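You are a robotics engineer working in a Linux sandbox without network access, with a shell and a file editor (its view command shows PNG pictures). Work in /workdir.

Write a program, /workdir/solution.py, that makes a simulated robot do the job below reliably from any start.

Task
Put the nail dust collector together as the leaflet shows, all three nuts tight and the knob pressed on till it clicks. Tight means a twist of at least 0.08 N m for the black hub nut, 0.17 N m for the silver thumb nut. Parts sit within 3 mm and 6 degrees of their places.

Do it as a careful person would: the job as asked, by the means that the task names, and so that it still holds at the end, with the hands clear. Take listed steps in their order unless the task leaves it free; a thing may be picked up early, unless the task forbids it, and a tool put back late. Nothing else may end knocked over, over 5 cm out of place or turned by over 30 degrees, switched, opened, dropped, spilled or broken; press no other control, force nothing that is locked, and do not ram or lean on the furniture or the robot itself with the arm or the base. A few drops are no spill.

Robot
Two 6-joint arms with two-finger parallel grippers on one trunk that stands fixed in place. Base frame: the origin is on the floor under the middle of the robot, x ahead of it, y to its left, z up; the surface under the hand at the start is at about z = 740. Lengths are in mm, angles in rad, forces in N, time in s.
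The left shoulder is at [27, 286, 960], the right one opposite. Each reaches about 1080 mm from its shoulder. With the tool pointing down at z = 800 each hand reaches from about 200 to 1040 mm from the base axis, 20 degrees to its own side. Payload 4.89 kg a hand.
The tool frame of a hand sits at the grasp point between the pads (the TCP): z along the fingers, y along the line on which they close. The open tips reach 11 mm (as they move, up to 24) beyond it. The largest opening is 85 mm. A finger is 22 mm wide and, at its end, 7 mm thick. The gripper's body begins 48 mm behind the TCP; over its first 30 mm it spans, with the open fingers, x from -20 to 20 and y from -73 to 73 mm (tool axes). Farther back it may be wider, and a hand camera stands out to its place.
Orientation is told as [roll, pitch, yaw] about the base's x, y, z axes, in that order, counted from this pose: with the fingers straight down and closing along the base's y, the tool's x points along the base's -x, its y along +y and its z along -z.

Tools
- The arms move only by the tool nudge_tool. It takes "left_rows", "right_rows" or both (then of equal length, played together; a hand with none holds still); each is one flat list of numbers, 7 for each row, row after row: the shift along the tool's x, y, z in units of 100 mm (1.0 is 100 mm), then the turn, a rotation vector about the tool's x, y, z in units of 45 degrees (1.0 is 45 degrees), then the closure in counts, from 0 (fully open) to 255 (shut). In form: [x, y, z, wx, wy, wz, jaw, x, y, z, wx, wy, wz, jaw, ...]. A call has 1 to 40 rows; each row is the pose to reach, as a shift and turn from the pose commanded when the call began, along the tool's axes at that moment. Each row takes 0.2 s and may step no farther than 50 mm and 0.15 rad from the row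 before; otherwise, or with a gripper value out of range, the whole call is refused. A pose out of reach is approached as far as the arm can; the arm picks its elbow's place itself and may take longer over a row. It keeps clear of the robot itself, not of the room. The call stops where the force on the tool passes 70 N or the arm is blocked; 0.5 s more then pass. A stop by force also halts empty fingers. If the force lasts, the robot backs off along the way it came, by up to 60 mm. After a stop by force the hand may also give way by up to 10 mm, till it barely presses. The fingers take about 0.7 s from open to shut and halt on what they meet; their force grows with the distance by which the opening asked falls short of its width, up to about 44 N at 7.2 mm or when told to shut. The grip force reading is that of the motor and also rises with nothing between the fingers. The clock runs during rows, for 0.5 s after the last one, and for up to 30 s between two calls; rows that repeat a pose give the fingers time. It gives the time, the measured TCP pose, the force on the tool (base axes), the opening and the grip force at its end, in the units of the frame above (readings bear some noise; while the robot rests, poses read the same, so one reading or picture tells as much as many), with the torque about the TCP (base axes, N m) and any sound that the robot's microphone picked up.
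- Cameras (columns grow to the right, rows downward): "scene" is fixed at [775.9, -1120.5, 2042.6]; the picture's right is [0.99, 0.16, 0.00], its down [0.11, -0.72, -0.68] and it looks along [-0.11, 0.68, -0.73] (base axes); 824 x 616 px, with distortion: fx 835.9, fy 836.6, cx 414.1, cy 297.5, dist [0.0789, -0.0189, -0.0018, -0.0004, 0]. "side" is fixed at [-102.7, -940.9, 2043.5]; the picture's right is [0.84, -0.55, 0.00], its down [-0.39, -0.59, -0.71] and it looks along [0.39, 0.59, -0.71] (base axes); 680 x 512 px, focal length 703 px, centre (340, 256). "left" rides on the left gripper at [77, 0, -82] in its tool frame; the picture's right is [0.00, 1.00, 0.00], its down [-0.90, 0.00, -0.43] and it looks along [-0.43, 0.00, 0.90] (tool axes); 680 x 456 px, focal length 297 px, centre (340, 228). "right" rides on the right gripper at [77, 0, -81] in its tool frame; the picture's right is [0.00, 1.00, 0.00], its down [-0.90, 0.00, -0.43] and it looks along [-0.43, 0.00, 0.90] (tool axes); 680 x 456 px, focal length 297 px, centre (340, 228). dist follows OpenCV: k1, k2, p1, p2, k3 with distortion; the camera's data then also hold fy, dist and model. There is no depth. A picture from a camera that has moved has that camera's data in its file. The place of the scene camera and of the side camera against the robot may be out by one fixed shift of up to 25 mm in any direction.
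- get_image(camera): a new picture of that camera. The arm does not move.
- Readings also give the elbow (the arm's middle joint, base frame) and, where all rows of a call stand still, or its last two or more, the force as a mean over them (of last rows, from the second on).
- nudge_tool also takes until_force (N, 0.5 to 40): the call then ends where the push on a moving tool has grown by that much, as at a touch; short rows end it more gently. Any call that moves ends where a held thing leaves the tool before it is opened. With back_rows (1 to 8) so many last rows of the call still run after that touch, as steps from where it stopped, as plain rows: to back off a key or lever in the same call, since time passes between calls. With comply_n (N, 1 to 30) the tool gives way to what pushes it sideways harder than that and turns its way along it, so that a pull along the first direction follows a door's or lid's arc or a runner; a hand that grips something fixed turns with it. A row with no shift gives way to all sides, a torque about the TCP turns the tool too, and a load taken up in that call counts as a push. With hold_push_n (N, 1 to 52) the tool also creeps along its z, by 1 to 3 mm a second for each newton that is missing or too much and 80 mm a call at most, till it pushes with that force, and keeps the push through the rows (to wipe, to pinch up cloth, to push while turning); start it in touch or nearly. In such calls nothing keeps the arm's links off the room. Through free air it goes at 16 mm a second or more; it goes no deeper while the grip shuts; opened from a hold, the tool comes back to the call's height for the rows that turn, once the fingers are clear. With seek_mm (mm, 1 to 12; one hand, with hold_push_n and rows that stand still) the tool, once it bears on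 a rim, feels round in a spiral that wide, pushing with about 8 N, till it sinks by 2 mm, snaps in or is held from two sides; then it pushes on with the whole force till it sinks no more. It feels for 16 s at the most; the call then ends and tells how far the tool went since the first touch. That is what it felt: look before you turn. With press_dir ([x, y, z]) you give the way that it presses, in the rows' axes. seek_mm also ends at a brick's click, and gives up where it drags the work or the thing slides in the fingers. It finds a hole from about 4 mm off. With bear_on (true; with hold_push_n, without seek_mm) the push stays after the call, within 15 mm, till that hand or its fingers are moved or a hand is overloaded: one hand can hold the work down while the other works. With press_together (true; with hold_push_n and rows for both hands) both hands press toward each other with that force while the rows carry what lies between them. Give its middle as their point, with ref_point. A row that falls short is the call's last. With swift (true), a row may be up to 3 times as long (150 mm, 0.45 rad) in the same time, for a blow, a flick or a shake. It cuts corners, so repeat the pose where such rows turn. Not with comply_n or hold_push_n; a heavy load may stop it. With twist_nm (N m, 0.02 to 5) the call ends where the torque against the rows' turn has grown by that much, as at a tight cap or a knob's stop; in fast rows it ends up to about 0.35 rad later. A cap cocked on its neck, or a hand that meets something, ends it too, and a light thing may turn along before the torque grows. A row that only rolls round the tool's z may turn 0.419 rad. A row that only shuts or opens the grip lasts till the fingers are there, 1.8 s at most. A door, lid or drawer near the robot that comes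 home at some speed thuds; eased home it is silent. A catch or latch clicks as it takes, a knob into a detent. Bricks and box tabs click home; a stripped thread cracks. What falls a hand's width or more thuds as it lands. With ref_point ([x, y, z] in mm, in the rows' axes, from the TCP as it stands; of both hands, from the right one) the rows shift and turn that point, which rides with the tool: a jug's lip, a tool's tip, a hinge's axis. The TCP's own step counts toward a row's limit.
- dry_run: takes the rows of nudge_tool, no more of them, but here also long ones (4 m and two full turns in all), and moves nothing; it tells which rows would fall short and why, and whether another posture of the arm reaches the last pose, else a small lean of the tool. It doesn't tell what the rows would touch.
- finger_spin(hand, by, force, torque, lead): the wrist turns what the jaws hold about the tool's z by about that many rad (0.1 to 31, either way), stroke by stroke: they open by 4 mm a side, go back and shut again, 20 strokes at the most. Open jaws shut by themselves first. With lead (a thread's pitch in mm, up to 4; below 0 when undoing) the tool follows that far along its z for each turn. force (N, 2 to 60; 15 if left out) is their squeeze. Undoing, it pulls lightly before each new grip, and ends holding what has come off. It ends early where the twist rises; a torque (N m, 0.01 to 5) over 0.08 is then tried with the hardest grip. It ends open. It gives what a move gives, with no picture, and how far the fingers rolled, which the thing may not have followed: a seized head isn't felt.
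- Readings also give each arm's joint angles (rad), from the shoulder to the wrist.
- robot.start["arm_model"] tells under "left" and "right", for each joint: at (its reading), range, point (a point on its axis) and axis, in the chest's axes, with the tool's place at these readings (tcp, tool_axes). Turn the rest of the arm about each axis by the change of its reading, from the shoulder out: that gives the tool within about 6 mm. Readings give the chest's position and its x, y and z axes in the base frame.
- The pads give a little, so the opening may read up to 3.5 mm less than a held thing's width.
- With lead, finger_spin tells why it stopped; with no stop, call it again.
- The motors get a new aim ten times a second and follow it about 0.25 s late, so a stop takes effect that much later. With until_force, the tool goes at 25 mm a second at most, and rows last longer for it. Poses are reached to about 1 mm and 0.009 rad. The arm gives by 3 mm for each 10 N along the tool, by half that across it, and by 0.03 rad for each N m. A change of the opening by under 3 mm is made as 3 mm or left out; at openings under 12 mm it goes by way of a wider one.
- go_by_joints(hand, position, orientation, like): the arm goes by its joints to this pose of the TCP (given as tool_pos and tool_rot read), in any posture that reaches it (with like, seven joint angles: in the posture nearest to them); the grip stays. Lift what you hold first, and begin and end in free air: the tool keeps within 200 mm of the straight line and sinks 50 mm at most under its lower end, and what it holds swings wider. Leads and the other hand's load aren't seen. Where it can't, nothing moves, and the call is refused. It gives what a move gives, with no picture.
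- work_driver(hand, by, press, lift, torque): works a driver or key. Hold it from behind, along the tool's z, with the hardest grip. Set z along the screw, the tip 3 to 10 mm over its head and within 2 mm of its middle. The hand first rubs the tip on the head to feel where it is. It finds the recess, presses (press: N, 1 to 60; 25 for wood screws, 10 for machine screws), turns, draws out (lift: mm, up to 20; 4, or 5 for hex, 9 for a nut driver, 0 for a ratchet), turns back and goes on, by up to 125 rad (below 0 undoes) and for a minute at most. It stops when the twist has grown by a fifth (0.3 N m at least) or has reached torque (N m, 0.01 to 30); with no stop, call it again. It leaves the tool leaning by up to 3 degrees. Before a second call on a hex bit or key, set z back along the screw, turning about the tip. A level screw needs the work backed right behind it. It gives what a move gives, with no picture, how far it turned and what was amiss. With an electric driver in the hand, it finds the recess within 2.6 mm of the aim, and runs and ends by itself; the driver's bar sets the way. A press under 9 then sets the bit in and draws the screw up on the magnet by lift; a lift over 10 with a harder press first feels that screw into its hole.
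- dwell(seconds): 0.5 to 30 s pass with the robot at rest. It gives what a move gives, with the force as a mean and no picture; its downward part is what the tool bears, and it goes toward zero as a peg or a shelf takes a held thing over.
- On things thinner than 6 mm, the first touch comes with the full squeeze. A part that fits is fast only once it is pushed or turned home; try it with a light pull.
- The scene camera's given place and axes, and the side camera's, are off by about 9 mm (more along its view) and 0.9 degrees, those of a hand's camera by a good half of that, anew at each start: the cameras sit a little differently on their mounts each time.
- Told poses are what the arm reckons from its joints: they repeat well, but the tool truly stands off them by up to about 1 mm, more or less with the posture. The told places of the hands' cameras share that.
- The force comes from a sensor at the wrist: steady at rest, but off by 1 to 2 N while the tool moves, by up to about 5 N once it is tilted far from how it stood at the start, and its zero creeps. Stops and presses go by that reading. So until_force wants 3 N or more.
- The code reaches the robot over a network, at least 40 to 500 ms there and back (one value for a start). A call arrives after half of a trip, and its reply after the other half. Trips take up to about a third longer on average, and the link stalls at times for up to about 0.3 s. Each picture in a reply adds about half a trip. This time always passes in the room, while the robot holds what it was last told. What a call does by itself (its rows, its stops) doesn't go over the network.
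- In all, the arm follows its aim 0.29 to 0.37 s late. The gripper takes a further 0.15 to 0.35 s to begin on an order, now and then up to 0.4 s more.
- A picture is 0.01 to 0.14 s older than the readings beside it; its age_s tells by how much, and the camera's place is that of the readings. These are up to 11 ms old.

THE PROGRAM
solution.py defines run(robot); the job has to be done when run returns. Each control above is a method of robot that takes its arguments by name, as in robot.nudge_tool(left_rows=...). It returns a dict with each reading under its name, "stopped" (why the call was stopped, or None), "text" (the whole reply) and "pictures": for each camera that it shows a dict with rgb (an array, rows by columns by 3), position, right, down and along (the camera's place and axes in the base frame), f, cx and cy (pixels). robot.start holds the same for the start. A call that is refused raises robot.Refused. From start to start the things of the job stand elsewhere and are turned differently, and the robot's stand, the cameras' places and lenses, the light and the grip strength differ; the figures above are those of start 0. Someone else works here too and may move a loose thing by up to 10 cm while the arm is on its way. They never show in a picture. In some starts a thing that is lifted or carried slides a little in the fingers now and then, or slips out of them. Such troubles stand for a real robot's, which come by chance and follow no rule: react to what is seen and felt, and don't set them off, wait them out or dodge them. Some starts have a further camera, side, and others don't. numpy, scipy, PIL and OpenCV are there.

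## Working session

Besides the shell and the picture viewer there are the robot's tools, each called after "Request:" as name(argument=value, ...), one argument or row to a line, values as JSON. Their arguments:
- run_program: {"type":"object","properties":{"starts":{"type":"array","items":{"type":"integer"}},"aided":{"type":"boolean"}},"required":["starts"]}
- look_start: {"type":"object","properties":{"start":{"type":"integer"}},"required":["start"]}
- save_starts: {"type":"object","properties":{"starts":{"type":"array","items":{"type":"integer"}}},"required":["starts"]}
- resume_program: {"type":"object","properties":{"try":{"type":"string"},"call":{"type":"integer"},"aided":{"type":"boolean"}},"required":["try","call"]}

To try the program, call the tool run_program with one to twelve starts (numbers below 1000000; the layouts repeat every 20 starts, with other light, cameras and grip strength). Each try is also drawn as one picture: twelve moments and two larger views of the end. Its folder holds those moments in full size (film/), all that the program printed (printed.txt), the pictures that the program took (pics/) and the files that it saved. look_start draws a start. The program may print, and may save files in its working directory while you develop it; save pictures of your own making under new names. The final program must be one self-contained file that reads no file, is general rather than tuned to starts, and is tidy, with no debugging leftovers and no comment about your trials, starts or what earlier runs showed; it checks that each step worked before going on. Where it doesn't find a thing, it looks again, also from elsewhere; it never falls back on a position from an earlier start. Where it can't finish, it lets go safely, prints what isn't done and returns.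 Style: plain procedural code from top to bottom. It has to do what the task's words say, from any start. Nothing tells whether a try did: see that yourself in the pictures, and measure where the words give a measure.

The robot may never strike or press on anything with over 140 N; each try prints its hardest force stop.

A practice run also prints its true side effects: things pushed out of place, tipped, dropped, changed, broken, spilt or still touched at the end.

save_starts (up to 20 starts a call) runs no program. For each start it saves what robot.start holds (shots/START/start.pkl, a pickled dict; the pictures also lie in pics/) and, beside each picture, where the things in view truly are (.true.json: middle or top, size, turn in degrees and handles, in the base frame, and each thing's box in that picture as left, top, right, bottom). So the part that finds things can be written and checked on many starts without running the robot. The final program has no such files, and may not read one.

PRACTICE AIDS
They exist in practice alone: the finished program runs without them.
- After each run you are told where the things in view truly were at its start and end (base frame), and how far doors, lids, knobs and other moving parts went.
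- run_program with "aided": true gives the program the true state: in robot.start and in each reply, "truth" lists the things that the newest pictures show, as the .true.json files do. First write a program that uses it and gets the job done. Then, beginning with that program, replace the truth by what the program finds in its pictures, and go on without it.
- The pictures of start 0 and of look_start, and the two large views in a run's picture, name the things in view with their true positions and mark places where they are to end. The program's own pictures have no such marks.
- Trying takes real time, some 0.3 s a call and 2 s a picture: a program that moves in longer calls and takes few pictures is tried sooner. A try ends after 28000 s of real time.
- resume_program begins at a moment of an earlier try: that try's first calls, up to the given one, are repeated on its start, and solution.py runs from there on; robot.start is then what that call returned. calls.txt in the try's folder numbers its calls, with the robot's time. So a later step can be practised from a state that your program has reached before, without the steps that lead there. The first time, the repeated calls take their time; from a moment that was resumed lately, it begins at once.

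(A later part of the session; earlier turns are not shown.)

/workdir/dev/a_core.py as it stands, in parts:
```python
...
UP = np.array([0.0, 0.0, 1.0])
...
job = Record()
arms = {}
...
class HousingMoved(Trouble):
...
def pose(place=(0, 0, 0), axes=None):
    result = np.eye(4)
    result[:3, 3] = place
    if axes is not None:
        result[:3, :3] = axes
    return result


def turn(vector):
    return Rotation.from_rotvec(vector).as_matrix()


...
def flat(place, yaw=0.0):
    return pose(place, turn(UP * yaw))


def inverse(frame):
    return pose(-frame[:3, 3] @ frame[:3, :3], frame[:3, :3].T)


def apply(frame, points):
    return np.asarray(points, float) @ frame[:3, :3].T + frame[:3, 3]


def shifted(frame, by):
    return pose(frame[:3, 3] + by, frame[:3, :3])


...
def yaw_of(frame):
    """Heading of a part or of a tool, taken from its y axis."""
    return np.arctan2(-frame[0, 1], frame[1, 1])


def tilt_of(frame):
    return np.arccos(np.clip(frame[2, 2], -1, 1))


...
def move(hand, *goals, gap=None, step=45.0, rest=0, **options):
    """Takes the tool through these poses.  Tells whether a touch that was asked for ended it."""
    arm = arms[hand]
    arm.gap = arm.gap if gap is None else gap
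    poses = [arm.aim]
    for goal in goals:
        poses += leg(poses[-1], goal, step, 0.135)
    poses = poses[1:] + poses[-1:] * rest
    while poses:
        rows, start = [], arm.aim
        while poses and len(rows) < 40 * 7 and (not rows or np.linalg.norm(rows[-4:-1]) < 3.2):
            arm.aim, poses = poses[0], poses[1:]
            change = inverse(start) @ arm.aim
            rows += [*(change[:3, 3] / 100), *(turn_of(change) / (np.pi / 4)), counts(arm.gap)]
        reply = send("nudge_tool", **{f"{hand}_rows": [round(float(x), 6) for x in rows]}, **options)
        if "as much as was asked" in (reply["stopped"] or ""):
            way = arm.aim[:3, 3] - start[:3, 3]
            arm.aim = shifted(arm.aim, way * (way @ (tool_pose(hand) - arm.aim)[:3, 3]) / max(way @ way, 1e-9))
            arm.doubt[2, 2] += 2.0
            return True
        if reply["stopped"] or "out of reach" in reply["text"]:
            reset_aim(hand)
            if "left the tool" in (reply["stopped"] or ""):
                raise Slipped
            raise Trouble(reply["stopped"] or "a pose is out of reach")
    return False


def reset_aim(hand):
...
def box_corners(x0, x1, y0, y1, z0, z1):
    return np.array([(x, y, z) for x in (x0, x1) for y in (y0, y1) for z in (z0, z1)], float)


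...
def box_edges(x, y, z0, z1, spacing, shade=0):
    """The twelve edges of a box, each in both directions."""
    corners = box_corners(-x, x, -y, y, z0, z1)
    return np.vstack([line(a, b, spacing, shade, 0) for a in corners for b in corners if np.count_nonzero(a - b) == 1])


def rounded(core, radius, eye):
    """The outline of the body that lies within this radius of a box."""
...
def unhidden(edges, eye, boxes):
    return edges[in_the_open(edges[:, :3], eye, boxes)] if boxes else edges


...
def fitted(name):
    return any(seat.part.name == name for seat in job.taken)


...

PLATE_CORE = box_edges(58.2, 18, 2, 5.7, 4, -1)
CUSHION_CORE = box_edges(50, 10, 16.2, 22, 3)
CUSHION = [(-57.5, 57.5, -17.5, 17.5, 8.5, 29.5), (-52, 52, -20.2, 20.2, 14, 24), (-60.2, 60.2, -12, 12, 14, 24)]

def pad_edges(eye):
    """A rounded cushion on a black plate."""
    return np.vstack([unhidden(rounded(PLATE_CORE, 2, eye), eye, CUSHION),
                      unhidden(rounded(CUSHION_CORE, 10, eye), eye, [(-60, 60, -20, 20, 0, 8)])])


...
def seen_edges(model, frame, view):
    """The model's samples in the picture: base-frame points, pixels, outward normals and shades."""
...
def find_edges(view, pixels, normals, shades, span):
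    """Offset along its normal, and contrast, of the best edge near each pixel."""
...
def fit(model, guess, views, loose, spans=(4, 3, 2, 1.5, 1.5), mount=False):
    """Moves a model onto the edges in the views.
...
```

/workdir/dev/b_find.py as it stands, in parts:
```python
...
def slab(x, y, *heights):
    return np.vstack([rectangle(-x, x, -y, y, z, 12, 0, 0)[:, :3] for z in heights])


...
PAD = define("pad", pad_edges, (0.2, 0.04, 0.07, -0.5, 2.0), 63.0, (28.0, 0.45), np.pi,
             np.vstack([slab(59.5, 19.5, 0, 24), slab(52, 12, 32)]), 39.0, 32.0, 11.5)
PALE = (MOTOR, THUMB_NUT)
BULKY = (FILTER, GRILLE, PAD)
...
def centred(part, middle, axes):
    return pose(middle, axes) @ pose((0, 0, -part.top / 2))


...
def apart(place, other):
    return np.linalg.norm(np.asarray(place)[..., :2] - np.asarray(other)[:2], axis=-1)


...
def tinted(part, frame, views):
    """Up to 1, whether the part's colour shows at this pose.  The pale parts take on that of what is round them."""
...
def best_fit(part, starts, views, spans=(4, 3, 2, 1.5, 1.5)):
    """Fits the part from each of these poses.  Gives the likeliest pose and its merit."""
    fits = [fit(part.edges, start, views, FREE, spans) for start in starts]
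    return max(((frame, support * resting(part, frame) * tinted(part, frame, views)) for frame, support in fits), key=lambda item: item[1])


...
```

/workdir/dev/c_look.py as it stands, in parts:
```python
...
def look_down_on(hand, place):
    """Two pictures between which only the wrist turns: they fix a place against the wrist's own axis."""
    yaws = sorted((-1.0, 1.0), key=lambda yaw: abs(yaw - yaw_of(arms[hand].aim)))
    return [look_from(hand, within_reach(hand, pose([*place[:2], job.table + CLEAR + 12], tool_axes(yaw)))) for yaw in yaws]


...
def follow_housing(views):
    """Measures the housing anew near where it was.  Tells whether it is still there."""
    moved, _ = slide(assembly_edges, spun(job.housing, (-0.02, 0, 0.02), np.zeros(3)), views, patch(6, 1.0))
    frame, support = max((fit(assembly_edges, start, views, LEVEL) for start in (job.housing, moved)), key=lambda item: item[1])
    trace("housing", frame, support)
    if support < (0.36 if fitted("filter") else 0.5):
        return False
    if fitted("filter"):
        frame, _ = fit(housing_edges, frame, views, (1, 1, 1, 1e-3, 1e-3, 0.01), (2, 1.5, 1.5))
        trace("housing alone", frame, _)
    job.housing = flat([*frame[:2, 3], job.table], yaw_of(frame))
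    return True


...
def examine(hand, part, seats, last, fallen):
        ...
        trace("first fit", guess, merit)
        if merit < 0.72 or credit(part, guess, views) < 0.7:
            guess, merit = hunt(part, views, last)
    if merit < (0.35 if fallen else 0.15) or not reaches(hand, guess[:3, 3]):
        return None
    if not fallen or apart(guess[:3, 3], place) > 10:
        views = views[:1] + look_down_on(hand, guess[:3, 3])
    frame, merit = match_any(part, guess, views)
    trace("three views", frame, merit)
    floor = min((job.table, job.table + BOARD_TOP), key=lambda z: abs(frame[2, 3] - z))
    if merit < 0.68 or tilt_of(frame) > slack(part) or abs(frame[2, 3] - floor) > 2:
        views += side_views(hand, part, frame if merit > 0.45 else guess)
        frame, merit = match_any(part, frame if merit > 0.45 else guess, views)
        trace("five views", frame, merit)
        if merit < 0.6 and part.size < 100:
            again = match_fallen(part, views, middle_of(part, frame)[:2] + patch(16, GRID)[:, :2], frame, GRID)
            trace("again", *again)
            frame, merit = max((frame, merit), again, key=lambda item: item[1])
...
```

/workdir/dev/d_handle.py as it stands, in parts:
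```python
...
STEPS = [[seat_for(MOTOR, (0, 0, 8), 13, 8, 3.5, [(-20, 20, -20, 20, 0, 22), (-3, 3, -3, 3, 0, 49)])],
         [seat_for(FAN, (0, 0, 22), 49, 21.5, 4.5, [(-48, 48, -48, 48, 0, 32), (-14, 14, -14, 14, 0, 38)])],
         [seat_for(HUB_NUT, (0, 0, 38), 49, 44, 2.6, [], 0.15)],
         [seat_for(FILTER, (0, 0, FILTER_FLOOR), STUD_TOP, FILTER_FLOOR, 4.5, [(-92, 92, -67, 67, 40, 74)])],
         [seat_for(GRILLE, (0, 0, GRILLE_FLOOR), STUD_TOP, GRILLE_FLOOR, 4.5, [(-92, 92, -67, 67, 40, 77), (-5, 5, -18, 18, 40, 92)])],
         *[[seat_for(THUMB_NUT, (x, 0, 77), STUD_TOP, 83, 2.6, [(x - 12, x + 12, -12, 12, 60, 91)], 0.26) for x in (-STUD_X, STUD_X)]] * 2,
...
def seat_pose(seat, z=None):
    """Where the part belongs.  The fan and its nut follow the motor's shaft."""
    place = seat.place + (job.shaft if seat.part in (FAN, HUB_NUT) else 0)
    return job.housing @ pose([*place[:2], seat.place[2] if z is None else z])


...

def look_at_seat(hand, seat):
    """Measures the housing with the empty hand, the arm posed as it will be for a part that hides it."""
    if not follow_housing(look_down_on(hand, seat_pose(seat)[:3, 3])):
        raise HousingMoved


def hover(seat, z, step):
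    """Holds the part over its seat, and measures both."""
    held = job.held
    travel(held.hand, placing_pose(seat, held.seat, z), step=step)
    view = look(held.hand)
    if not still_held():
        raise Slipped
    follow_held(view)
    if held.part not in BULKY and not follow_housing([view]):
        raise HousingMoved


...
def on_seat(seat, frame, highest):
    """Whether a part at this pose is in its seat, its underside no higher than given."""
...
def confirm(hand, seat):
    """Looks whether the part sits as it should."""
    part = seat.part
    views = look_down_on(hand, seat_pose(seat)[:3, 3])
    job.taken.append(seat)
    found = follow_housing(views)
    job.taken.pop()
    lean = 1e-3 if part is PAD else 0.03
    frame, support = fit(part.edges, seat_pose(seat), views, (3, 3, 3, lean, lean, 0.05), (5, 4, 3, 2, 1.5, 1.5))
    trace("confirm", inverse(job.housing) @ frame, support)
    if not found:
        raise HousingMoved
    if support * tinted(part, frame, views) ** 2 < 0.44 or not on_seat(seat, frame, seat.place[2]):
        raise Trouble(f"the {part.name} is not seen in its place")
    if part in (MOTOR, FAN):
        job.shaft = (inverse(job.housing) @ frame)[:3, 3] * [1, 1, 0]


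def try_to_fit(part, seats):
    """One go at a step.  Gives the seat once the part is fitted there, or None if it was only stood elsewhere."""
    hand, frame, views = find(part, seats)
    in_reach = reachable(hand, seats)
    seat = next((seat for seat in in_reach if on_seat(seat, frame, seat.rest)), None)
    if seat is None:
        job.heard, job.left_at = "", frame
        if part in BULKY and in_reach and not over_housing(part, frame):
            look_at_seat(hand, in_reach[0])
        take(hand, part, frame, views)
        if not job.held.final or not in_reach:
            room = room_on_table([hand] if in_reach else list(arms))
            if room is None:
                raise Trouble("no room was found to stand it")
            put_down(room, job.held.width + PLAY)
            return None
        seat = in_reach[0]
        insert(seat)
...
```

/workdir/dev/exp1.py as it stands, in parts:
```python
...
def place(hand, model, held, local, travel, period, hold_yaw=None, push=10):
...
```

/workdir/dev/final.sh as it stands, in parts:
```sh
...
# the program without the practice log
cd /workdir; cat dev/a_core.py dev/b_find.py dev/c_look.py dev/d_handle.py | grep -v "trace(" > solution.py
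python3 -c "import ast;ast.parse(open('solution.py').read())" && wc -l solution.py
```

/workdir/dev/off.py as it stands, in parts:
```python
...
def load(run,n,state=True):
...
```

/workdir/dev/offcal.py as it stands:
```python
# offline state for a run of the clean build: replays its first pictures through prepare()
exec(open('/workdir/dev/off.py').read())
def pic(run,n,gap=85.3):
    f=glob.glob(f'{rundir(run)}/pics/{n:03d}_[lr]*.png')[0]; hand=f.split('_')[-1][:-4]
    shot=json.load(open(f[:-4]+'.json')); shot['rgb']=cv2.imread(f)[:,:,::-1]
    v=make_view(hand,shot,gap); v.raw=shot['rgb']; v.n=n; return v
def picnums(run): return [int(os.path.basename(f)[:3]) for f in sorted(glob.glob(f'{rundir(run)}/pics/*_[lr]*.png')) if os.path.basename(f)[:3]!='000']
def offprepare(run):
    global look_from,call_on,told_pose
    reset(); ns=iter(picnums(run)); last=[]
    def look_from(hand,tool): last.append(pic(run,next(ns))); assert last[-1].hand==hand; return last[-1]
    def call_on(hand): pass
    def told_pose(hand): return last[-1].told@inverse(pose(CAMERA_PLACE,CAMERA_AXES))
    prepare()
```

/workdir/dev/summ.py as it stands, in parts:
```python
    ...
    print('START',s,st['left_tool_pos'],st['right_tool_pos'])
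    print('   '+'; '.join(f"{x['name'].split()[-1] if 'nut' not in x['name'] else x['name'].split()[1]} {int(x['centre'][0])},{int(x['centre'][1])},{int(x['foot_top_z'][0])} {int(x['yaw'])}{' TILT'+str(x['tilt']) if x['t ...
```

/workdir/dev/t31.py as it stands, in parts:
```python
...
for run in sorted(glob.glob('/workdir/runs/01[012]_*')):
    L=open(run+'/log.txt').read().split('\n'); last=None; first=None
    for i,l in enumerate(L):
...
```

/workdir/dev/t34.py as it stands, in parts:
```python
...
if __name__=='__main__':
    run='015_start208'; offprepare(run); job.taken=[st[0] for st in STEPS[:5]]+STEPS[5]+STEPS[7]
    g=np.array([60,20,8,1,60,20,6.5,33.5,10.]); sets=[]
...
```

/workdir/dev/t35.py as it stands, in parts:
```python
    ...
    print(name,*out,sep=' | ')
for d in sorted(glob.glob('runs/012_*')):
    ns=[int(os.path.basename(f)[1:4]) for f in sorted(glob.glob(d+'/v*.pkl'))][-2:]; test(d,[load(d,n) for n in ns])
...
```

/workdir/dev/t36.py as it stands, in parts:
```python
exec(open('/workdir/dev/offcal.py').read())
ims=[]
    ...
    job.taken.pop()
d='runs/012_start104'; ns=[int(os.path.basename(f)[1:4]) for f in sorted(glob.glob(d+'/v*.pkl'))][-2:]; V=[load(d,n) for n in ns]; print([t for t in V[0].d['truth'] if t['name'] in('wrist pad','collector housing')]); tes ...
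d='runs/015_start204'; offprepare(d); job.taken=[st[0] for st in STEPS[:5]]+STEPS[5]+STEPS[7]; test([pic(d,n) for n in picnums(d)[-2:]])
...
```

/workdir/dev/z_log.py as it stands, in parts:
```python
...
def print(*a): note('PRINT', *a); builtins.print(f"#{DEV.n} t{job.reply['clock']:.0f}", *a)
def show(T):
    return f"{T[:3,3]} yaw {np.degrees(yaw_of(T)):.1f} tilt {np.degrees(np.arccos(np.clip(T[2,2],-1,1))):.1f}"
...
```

View /workdir/dev/m1.png

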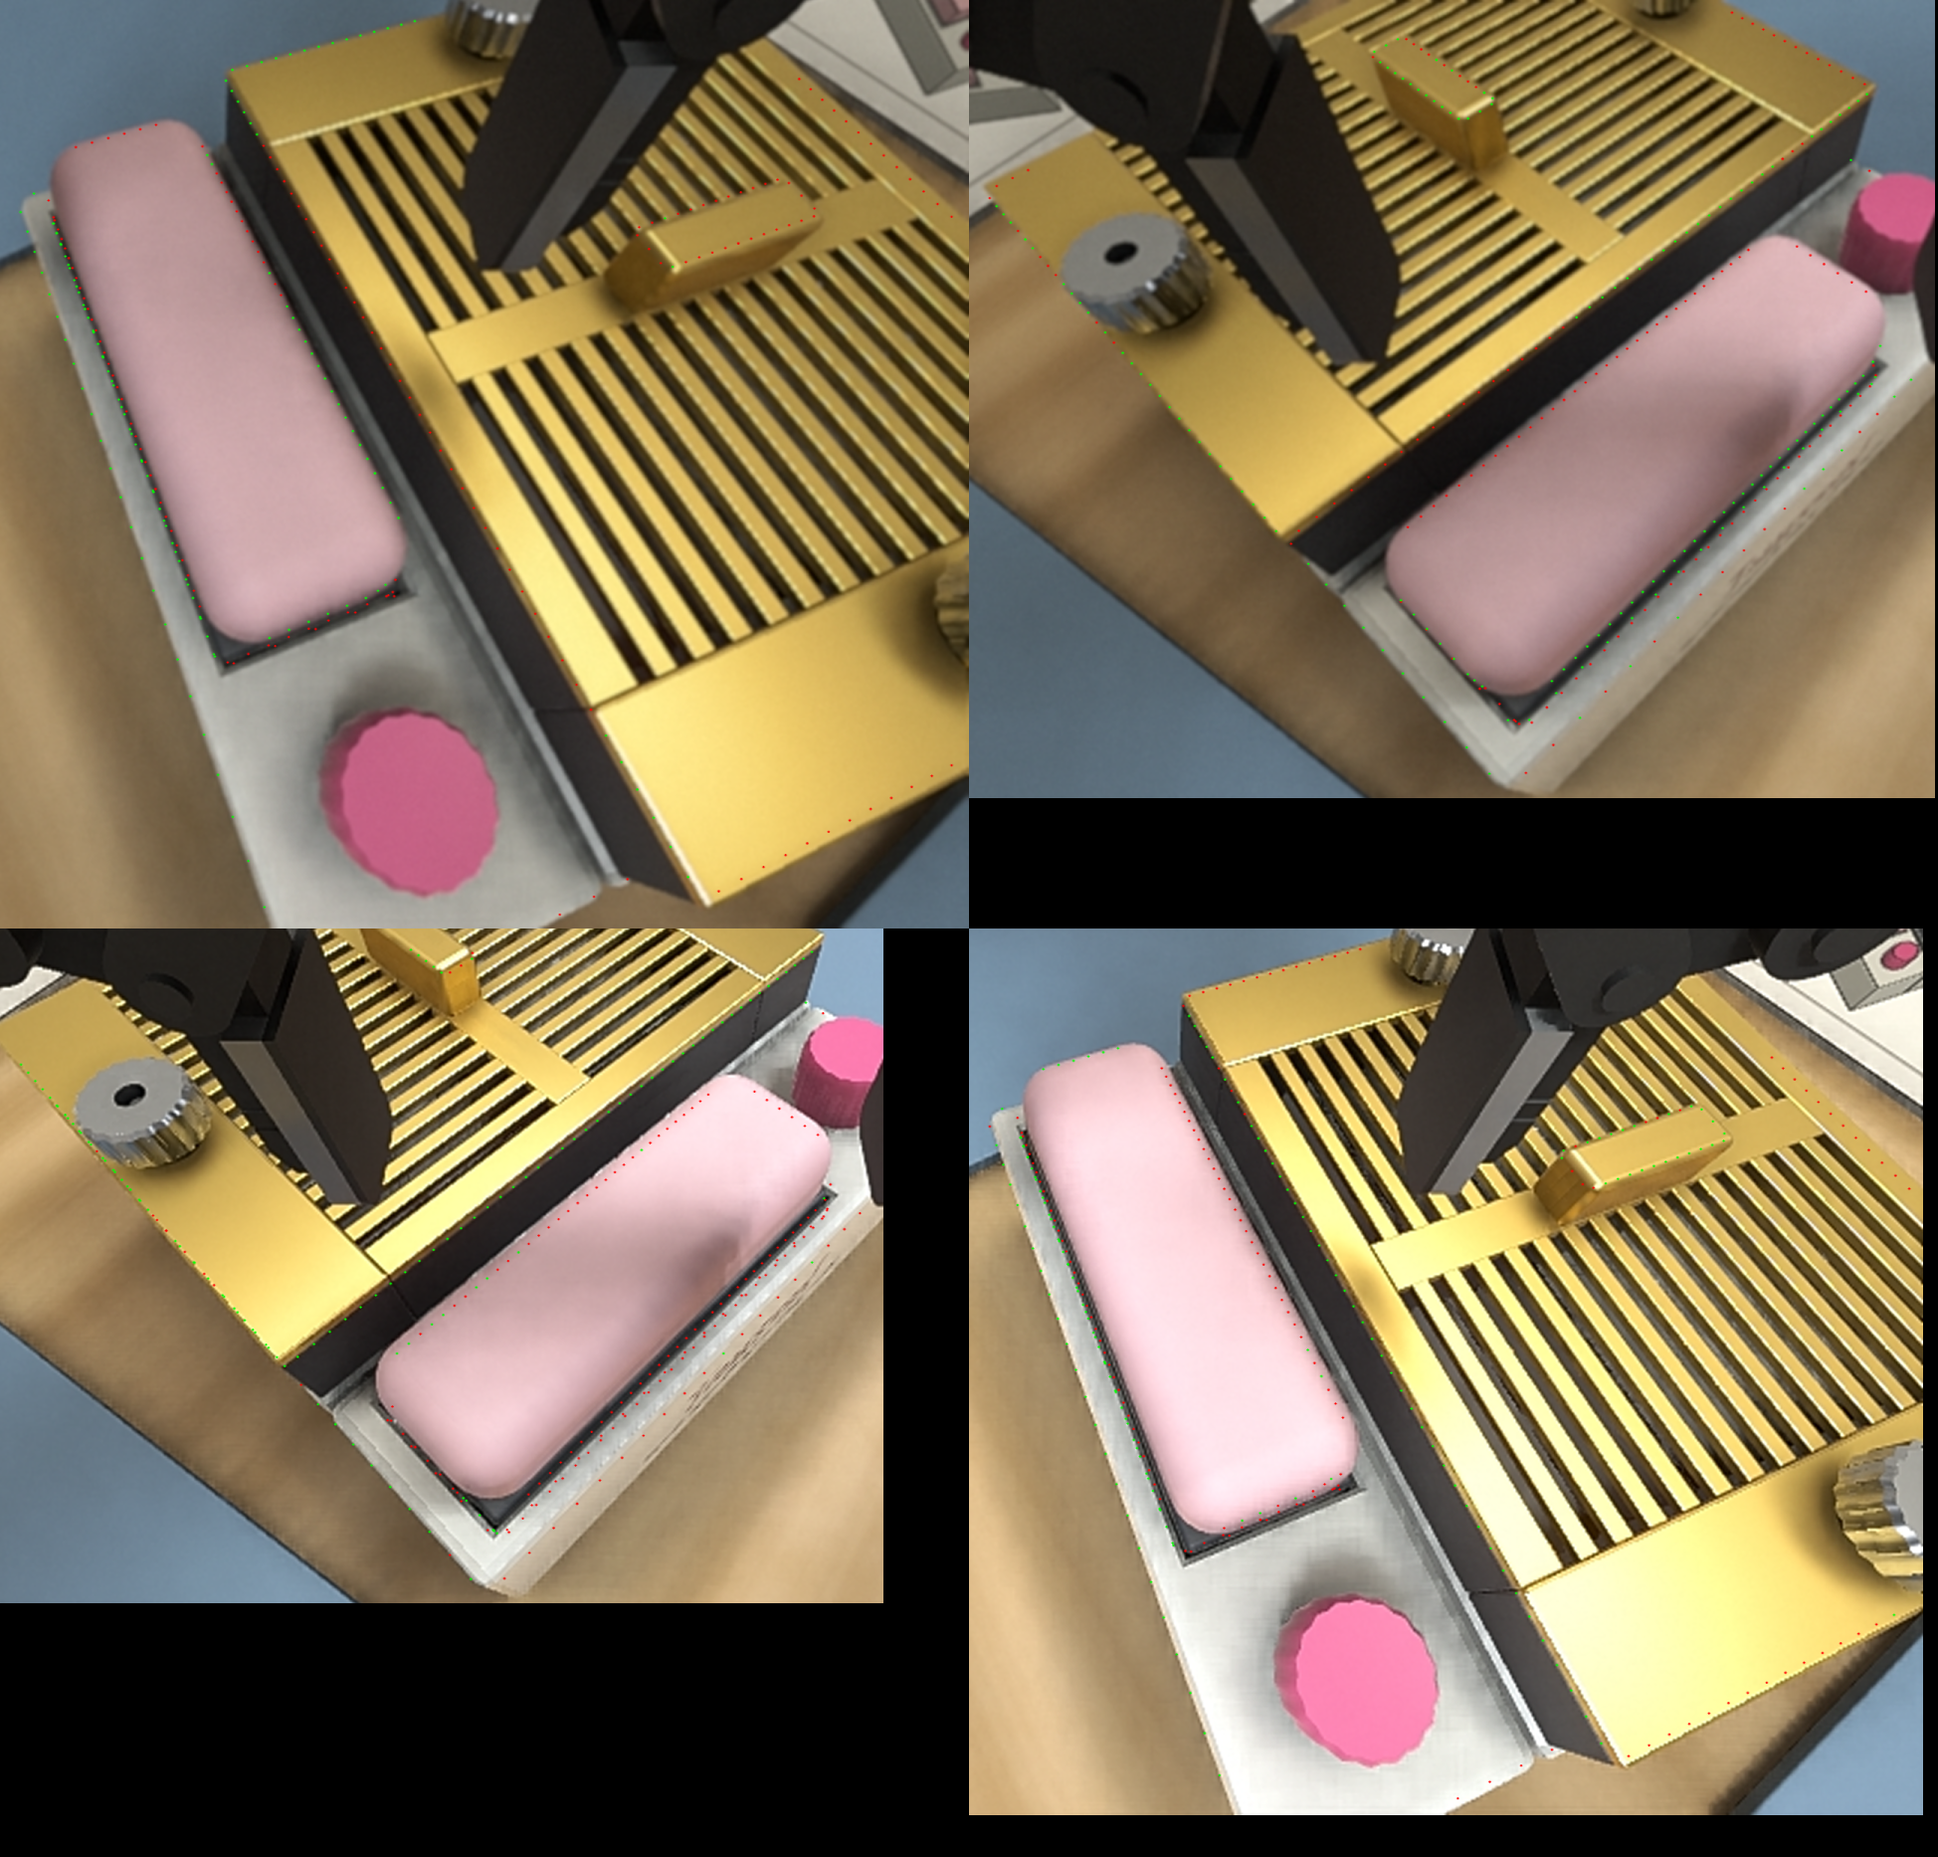

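```bash
cd /workdir; grep -l dist runs/01[245]*/pics/00[0-9]_[lr]*.json | wc -l; cat > dev/t37.py <<'E'
exec(open('/workdir/dev/offcal.py').read())
def mk(g):
    bx,by,bz,br,cx,cy,c0,c1,r=g
    P=box_edges(bx-br,by-br,br,bz-br,4,-1); Cc=box_edges(cx-r,cy-r,c0+r,c1-r,3)
    return lambda eye: np.vstack([unhidden(rounded(P,br,eye),eye,CUSHION),unhidden(rounded(Cc,r,eye),eye,[(-60,60,-20,20,0,8)])])
sets=[]; import copy
for d in sorted(glob.glob('runs/012_*')):
    L=open(d+'/log.txt').read(); L=L[L.index('STEP pad'):]; L=L[:L.index('\nthree views')]
    ns=[int(x) for x in re.findall(r'#(\d+) look',L)][-3:]; V=[load(d,n) for n in ns]
    t=[t for t in V[1].d['truth'] if t['name']=='wrist pad'][0]
    if t['tilt']>0: continue
    T=flat([*t['centre'][:2],t['foot_top_z'][0]+job.table-740],np.radians(t['yaw'])); sets.append([V,T,copy.deepcopy(arms),job.housing,job.table,1e-3])
run='015_start208'; offprepare(run)
sets.append([[pic(run,n) for n in (467,469,471)],pose((632.3,-438,773),turn(UP*np.radians(179.7))@turn([np.pi,0,0])),copy.deepcopy(arms),job.housing,740,1e-3])
sets.append([[pic(run,n) for n in (435,437,439,442,444,446,448)],None,copy.deepcopy(arms),job.housing,740,.1])
V=sets[-1][0]; sets[-1][1]=best_fit(PAD,[centred(PAD,(856,-41,761),turn(UP*np.radians(-64.6))@turn([np.pi+a,0,0])) for a in (-.25,.25)],V)[0]; print(show(sets[-1][1]), apply(sets[-1][1],box_corners(-59.5,59.5,-19.5,19.5,0,33))[:,2], apply(sets[-1][1],box_corners(-50,50,-10,10,16,23))[:,2]-10)
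def score(g,say=False):
    m=mk(g); tot=0
    for S in sets:
        V,T,a,job.housing,job.table,lean=S; arms.update(a)
        T2,s=fit(m,T,V,(3,3,.15 if lean<.01 else 3,lean,lean,.05),(2,1.5)); e=[]
        if say: print(show(T2),T[2,3],round(s,2)); S[1]=pose([*T2[:2,3],T[2,3]],T2[:3,:3]) if lean<.01 else T2
        for v in V:
            pts,px,nr,sh=seen_edges(m,T2,v); o,c=find_edges(v,px,nr,sh,2); e.append(np.where(c>4,np.exp(-o**2/.5),0))
        tot+=np.concatenate(e).mean()
    return tot/len(sets)
g=np.array([60,20,8,1.5,60,20,7,33,10.]); score(g,True); best=score(g); print(best)
for step in (.5,.25):
  for it in range(2):
    for i in range(9):
        for dd in (step,-step):
            while True:
                h=g.copy(); h[i]+=dd
                if not .3<h[3]<2.2: break
                s=score(h)
                if s>best+1e-3: best,g=s,h
                else: break
  print(step,g,best)
score(g,True)
E
python3 dev/t37.py
```

```text
0
calibrated left [643.31  33.99 740.23] yaw 177.1 tilt 0.0 0.93
calibrated right [643.8   33.18 740.14] yaw 177.4 tilt 0.0 0.92
[859.78 -39.17 776.99] yaw 115.4 tilt 165.5 [772.15 740.2  781.9  749.95 772.08 740.13 781.83 749.87] [749.03 742.25 754.03 747.25 748.97 742.19 753.97 747.19]
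[ 782.2 -113.8  748.5] yaw -90.0 tilt 0.0 748.6735304018207 0.83
[ 733.32 -164.31  748.27] yaw -90.0 tilt 0.0 748.474462027596 0.87
[ 835.5  -223.78  748.72] yaw -85.8 tilt 0.0 748.9210276094195 0.87
[ 802.81 -164.47  748.04] yaw 81.6 tilt 0.0 748.1588129319994 0.9
[ 782.83 -214.25  747.97] yaw -90.0 tilt 0.0 748.0797432478455 0.94
[ 733.02 -165.43  747.56] yaw -89.9 tilt 0.0 747.5180312239838 0.93
[ 832.47 -164.93  747.59] yaw -90.0 tilt 0.0 747.728827529626 0.93
[753.89 -89.09 748.49] yaw 70.1 tilt 0.0 748.5667575008126 0.93
[ 833.17 -215.24  748.43] yaw -90.0 tilt 0.0 748.4769634031902 0.95
[ 782.72 -214.78  747.68] yaw -90.1 tilt 0.0 747.7396446112114 0.86
[ 632.21 -438.05  772.99] yaw -0.3 tilt 180.0 773.0 0.96
[860.05 -39.03 776.99] yaw 115.5 tilt 165.2 776.9906583720393 0.83
0.6780707644767713
0.5 [60.  19.5  9.   1.5 60.  19.5  6.  33.5 10. ] 0.8081201731411554
0.25 [60.   19.5   9.    1.75 59.75 19.5   6.   33.5  10.  ] 0.8127373219291986
[ 782.16 -113.89  748.54] yaw -89.9 tilt 0.0 748.6735304018207 0.87
[ 733.08 -164.37  748.4 ] yaw -89.8 tilt 0.0 748.474462027596 0.96
[ 835.3  -223.78  748.78] yaw -85.6 tilt 0.0 748.9210276094195 0.93
[ 802.62 -164.44  748.1 ] yaw 81.6 tilt 0.0 748.1588129319994 0.97
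[ 782.55 -214.25  748.1 ] yaw -90.1 tilt 0.0 748.0797432478455 0.98
[ 732.68 -165.41  747.74] yaw -89.8 tilt 0.0 747.5180312239838 0.97
[ 832.19 -164.85  747.79] yaw -89.9 tilt 0.0 747.728827529626 0.95
[753.72 -89.08 748.69] yaw 70.1 tilt 0.0 748.5667575008126 0.98
[ 832.86 -215.29  748.67] yaw -90.0 tilt 0.0 748.4769634031902 0.97
[ 782.36 -214.77  747.84] yaw -90.1 tilt 0.0 747.7396446112114 0.98
[ 632.23 -437.99  773.  ] yaw -0.3 tilt 180.0 773.0 0.97
[859.97 -39.03 777.4 ] yaw 115.4 tilt 165.4 776.9928025877347 0.87
```

```bash
cd /workdir; cat > dev/ed.py <<'E'
def sub(f,a,b,n=1):
    s=open(f).read(); assert s.count(a)>=1,(f,a); assert n==0 or s.count(a)==n,(f,a,s.count(a)); open(f,'w').write(s.replace(a,b))
A,B,C,D=['/workdir/dev/'+x for x in ('a_core.py','b_find.py','c_look.py','d_handle.py')]
E
python3 - <<'E'
exec(open('/workdir/dev/ed.py').read())
sub(A,'PLATE_CORE = box_edges(58.2, 18, 2, 5.7, 4, -1)','PLATE_CORE = box_edges(58.1, 17.8, 1.7, 7.3, 4, -1)')
sub(A,'CUSHION_CORE = box_edges(50, 10, 16.2, 22, 3)','CUSHION_CORE = box_edges(49.8, 9.5, 16, 23.4, 3)')
sub(A,'CUSHION = [(-57.5, 57.5, -17.5, 17.5, 8.5, 29.5), (-52, 52, -20.2, 20.2, 14, 24), (-60.2, 60.2, -12, 12, 14, 24)]','CUSHION = [(-57, 57, -17, 17, 8.5, 31), (-52, 52, -19.8, 19.8, 14, 25), (-60, 60, -12, 12, 14, 25)]')
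sub(A,'rounded(PLATE_CORE, 2, eye)','rounded(PLATE_CORE, 1.7, eye)')
sub(A,'[(-60, 60, -20, 20, 0, 8)]','[(-60, 60, -19.7, 19.7, 0, 9)]')
sub(B,'np.vstack([slab(59.5, 19.5, 0, 24), slab(52, 12, 32)]), 39.0, 32.0, 11.5)','slab(59.5, 19.5, 0, 33), 39.0, 33.0, 12.0)')
sub(C,'''    """Measures the housing anew near where it was.  Tells whether it is still there."""''','''    """Measures the housing anew near where it was.  Gives its pose in these pictures, or raises HousingMoved."""''')
sub(C,'''        return False
    if fitted("filter"):
        frame, _ = fit(housing_edges''','''        raise HousingMoved
    if fitted("filter"):
        frame, _ = fit(housing_edges''')
sub(C,'''    job.housing = flat([*frame[:2, 3], job.table], yaw_of(frame))
    return True
''','''    job.housing = flat([*frame[:2, 3], job.table], yaw_of(frame))
    return frame
''')
sub(D,'''def look_at_seat(hand, seat):
    """Measures the housing with the empty hand, the arm posed as it will be for a part that hides it."""
    if not follow_housing(look_down_on(hand, seat_pose(seat)[:3, 3])):
        raise HousingMoved


''','')
sub(D,'''            look_at_seat(hand, in_reach[0])
''','''            # These parts hide the housing from the hand that holds them, so it is measured beforehand.
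            follow_housing(look_down_on(hand, seat_pose(in_reach[0])[:3, 3]))
''')
sub(D,'''    if held.part not in BULKY and not follow_housing([view]):
        raise HousingMoved
''','''    if held.part not in BULKY:
        follow_housing([view])
''')
sub(D,'''    found = follow_housing(views)
    job.taken.pop()
    lean = 1e-3 if part is PAD else 0.03
    frame, support = fit(part.edges, seat_pose(seat), views, (3, 3, 3, lean, lean, 0.05), (5, 4, 3, 2, 1.5, 1.5))
    trace("confirm", inverse(job.housing) @ frame, support)
    if not found:
        raise HousingMoved
    if support * tinted(part, frame, views) ** 2 < 0.44 or not on_seat(seat, frame, seat.place[2]):
''','''    try:
        offset = UP * (follow_housing(views)[2, 3] - job.table)
    finally:
        job.taken.pop()
    frame, support = fit(part.edges, shifted(seat_pose(seat), offset), views, (3, 3, 3, 0.03, 0.03, 0.05), (5, 4, 3, 2, 1.5, 1.5))
    trace("confirm", inverse(job.housing) @ shifted(frame, -offset), support)
    if support * tinted(part, frame, views) ** 2 < 0.44 or not on_seat(seat, shifted(frame, -offset), seat.place[2]):
''')
E
cat > dev/t35.py <<'E'
exec(open('/workdir/dev/offcal.py').read())
res=[]
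def trace(what,T,s):
    if what=='confirm': res.append(f"{T[2,3]-seat.place[2]:+.1f}/{np.hypot(*(T[:2,3]-seat.place[:2])):.1f}/{np.degrees(tilt_of(T)):.1f}({s:.2f})")
def test(views,s):
    global look_down_on,seat; seat=s; look_down_on=lambda h,p:views
    try: confirm('left',seat)
    except Trouble as t: res.append('FAIL '+str(t))
for d in sorted(glob.glob('runs/012_*')):
    res.clear(); L=open(d+'/log.txt').read()
    for m in re.finditer(r'\nconfirm \[([^\]]*)\]',L):
        ns=[int(x) for x in re.findall(r'#(\d+) look',L[:m.start()])][-2:]; V=[load(d,n) for n in ns]
        name=re.findall(r'STEP (.*) \d+',L[:m.start()])[-1]; p=np.array(m.group(1).split(),float)
        test(V,min((s for st in STEPS for s in st if s.part.name==name),key=lambda s:apart(s.place,p)))
    print(d[-3:],*res)
for d in sorted(glob.glob('runs/015_*')):
    if d.endswith('208'): continue
    res.clear(); offprepare(d); job.taken=[st[0] for st in STEPS[:5]]+STEPS[5]+STEPS[7]; test([pic(d,n) for n in picnums(d)[-2:]],STEPS[8][0]); print(d[-3:],*res)
E
python3 dev/t35.py
```

```text
102 -0.3/0.2/0.1(0.90) -0.2/0.1/0.4(0.81) +1.0/0.1/0.6(0.66) +0.6/0.6/0.5(0.67) +0.8/0.2/0.3(0.77) -0.5/0.7/1.2(0.75) -0.3/0.3/1.1(0.83) +0.4/0.3/0.7(0.93) +0.1/0.3/2.2(0.72)
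104 -0.8/0.5/0.5(0.93) -0.7/0.8/0.7(0.68) +0.5/0.1/0.6(0.72) +0.4/0.6/0.3(0.69) +0.9/0.3/0.2(0.84) -0.2/0.2/1.2(0.78) -0.1/0.2/1.2(0.83) +0.2/1.1/1.0(0.96) -0.3/0.1/1.1(0.55)
105 -0.6/0.3/0.2(0.91) +0.3/0.3/0.6(0.62) +1.1/0.2/0.7(0.75) -0.2/0.2/0.4(0.54) +0.5/0.8/0.1(0.75) -0.1/1.1/1.3(0.76) +0.3/0.8/1.5(0.85) +0.9/0.1/0.8(0.94) +0.3/1.2/1.5(0.78)
106 -1.1/0.3/0.8(0.87) -0.5/0.6/0.8(0.79) +1.1/0.2/0.5(0.67) +0.7/0.5/0.4(0.66) +1.2/0.5/0.4(0.83) +0.3/0.4/0.9(0.73) +0.8/0.4/0.6(0.75) +0.6/0.1/0.6(0.99) -2.3/0.8/2.1(0.66)
107 -0.8/0.3/0.2(0.86) -0.5/0.6/0.8(0.66) +0.4/0.1/1.1(0.80) +0.3/0.4/0.2(0.66) +0.6/0.3/0.2(0.81) -0.1/0.4/1.0(0.77) +0.3/0.3/0.9(0.76) -0.0/1.0/0.8(0.85) +0.6/0.6/1.0(0.87)
108 -0.7/0.5/0.5(0.87) -0.2/1.1/1.1(0.70) +0.7/0.2/0.8(0.83) +0.8/0.5/0.5(0.69) +0.8/0.4/0.3(0.77) +0.6/0.3/1.6(0.76) +0.2/0.4/1.4(0.77) +0.5/0.5/1.2(0.94) +0.3/1.0/2.6(0.90)
109 -0.5/0.5/0.5(0.94) -0.5/1.3/0.7(0.74) +0.8/0.5/0.6(0.78) -0.0/0.8/0.5(0.71) +0.6/0.5/0.5(0.79) -0.3/1.3/0.8(0.83) -0.4/0.2/1.1(0.80) +0.6/0.3/0.7(1.00) +0.5/1.0/4.1(0.76)
111 -0.4/0.4/0.2(0.86) +0.6/0.7/1.1(0.71) +0.5/0.1/0.6(0.83) +0.3/0.2/0.2(0.72) +0.8/0.6/0.1(0.80) +0.1/0.4/0.8(0.81) +0.2/0.5/1.0(0.74) +1.9/0.7/0.8(0.97) -0.1/0.6/1.5(0.95)
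112 -0.9/0.2/0.8(0.88) +0.0/0.3/0.4(0.79) +0.6/0.0/0.7(0.81) -0.1/1.2/0.3(0.65) +0.6/0.5/0.2(0.78) -0.2/1.2/0.7(0.73) -0.1/0.6/0.4(0.73) +0.9/0.5/0.9(0.99) +0.5/1.4/3.2(0.80)
116 -0.8/0.7/0.1(0.92) -0.2/0.7/0.9(0.72) +0.5/0.1/1.1(0.79) +0.3/0.7/0.2(0.72) +0.7/0.6/0.1(0.86) +0.1/1.0/0.3(0.79) -0.3/1.1/1.1(0.77) +0.4/0.2/0.8(0.94) -1.2/1.6/2.1(0.67)
118 -0.5/0.5/0.3(0.92) +0.9/0.4/1.4(0.83) +0.8/0.0/0.4(0.84) +0.5/0.5/0.3(0.65) +0.7/0.2/0.4(0.85) +0.6/0.6/1.0(0.76) +1.4/0.6/1.2(0.75) +1.5/0.6/0.8(0.95) -1.2/1.2/0.5(0.80)
119 -0.6/0.6/0.2(0.89) +0.0/0.9/0.7(0.77) +0.5/0.1/0.7(0.77) -0.4/0.9/0.5(0.60) +0.7/0.6/0.3(0.80) +0.1/1.2/0.7(0.81) -0.3/0.4/1.3(0.84) +0.4/0.2/0.7(1.00) +0.0/1.3/6.1(0.76) FAIL the pad is not seen in its place
200 -1.1/0.3/1.0(0.65)
201 +0.3/0.6/4.3(0.78)
202 +0.3/0.3/0.3(0.72)
203 +0.1/0.3/1.7(0.61)
204 -0.5/0.8/1.9(0.67)
205 -0.1/0.7/0.7(0.74)
206 -1.4/2.1/2.2(0.81)
207 -0.4/0.4/1.1(0.90)
209 +0.6/1.8/4.4(0.69)
210 -0.8/0.7/1.5(0.89)
211 -0.3/0.5/1.5(0.72)
```

```bash
cd /workdir; python3 - <<'E'
exec(open('/workdir/dev/ed.py').read())
sub(D,'''    frame, support = fit(part.edges, shifted(seat_pose(seat), offset), views, (3, 3, 3, 0.03, 0.03, 0.05), (5, 4, 3, 2, 1.5, 1.5))
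''','''    lean = 1e-3 if part is PAD else 0.03
    frame, support = max((fit(part.edges, shifted(seat_pose(seat), offset), views, (3, 3, 3, lean, lean, 0.05), spans)
                          for spans in ((5, 4, 3, 2, 1.5, 1.5), (2, 1.5, 1.5))), key=lambda item: item[1])
''')
E
python3 dev/t35.py
```

```text
102 -0.3/0.2/0.1(0.90) -0.2/0.1/0.4(0.81) +1.0/0.1/0.6(0.66) +0.6/0.6/0.5(0.67) +0.8/0.2/0.3(0.80) -0.5/0.7/1.2(0.77) -0.3/0.3/1.1(0.84) +0.4/0.3/0.7(0.93) -0.4/0.3/0.0(0.69)
104 -0.8/0.5/0.5(0.93) -0.7/0.8/0.6(0.70) +0.5/0.1/0.6(0.72) +0.4/0.6/0.3(0.71) +0.9/0.3/0.2(0.86) -0.2/0.2/1.1(0.78) -0.1/0.2/1.2(0.83) +0.2/1.1/1.0(0.96) -0.1/0.2/0.0(0.55)
105 -0.6/0.3/0.2(0.91) +0.4/0.3/0.6(0.62) +1.1/0.2/0.7(0.75) -0.2/0.3/0.4(0.55) +0.6/0.7/0.1(0.79) -0.1/1.1/1.3(0.76) +0.3/0.8/1.5(0.85) +0.9/0.1/0.8(0.94) +0.4/1.0/0.0(0.80)
106 -1.1/0.3/0.8(0.87) -0.5/0.6/0.8(0.79) +1.1/0.2/0.5(0.67) +0.7/0.5/0.4(0.66) +1.2/0.5/0.4(0.83) +0.3/0.4/0.8(0.74) +0.8/0.4/0.6(0.76) +0.6/0.1/0.6(0.99) -1.9/0.8/0.0(0.71)
107 -0.8/0.3/0.2(0.86) -0.4/0.6/0.7(0.67) +0.4/0.1/1.1(0.80) +0.3/0.4/0.2(0.66) +0.6/0.3/0.2(0.81) -0.1/0.4/1.0(0.77) +0.3/0.3/0.9(0.76) -0.0/1.0/0.8(0.85) +0.8/0.5/0.0(0.78)
108 -0.7/0.5/0.5(0.87) +0.5/1.5/1.4(0.75) +0.7/0.2/0.7(0.83) +0.8/0.5/0.5(0.69) +0.8/0.4/0.3(0.78) +0.6/0.3/1.6(0.76) +0.2/0.4/1.3(0.78) +0.5/0.5/1.2(0.94) +0.2/0.3/0.0(0.86)
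109 -0.5/0.5/0.5(0.94) -0.3/1.1/0.7(0.75) +0.8/0.5/0.5(0.79) -0.0/0.8/0.5(0.71) +0.6/0.5/0.5(0.79) -0.3/1.3/0.8(0.83) -0.4/0.2/1.1(0.80) +0.6/0.3/0.7(1.00) +0.2/0.4/0.0(0.68)
111 -0.4/0.4/0.2(0.86) +0.3/0.8/1.2(0.73) +0.5/0.1/0.6(0.83) +0.3/0.1/0.3(0.72) +0.8/0.6/0.1(0.80) +0.1/0.4/0.8(0.81) +0.2/0.5/1.0(0.74) +1.9/0.7/0.8(0.97) +0.2/0.6/0.0(0.83)
112 -0.9/0.2/0.8(0.88) +0.2/0.4/0.4(0.80) +0.6/0.0/0.7(0.81) -0.0/1.0/0.4(0.67) +0.6/0.5/0.2(0.80) -0.2/1.2/0.7(0.73) -0.1/0.6/0.4(0.73) +0.9/0.5/0.9(0.99) +0.3/0.3/0.0(0.74)
116 -0.8/0.7/0.1(0.92) -0.2/0.8/0.6(0.74) +0.5/0.1/1.1(0.79) +0.3/0.7/0.2(0.72) +0.7/0.5/0.2(0.86) +0.1/1.0/0.3(0.79) -0.3/1.1/1.1(0.79) +0.4/0.2/0.8(0.94) -1.1/1.7/0.0(0.61)
118 -0.5/0.5/0.3(0.92) +0.9/0.4/1.4(0.83) +0.8/0.0/0.4(0.84) +0.5/0.5/0.3(0.66) +0.7/0.2/0.4(0.85) +0.6/0.6/1.0(0.76) +1.4/0.6/1.2(0.75) +1.5/0.6/0.8(0.95) -1.2/1.1/0.0(0.80)
119 -0.6/0.6/0.2(0.89) +0.0/0.9/0.7(0.77) +0.5/0.1/0.7(0.77) +0.3/0.5/0.1(0.64) +0.7/0.6/0.3(0.80) +0.1/1.1/0.9(0.82) -0.3/0.4/1.3(0.84) +0.4/0.2/0.7(1.00) -0.8/1.0/0.0(0.70)
200 -0.7/0.4/0.0(0.62)
201 -0.0/1.1/0.0(0.59)
202 +0.3/0.3/0.0(0.76)
203 +0.2/0.8/0.0(0.59)
204 +2.0/0.6/0.0(0.65)
205 -0.1/0.9/0.0(0.74)
206 -0.7/0.9/0.0(0.74)
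207 +0.1/0.4/0.0(0.87)
209 +0.1/1.2/0.0(0.63)
210 +0.2/0.9/0.0(0.85)
211 -0.2/0.3/0.0(0.81)
```

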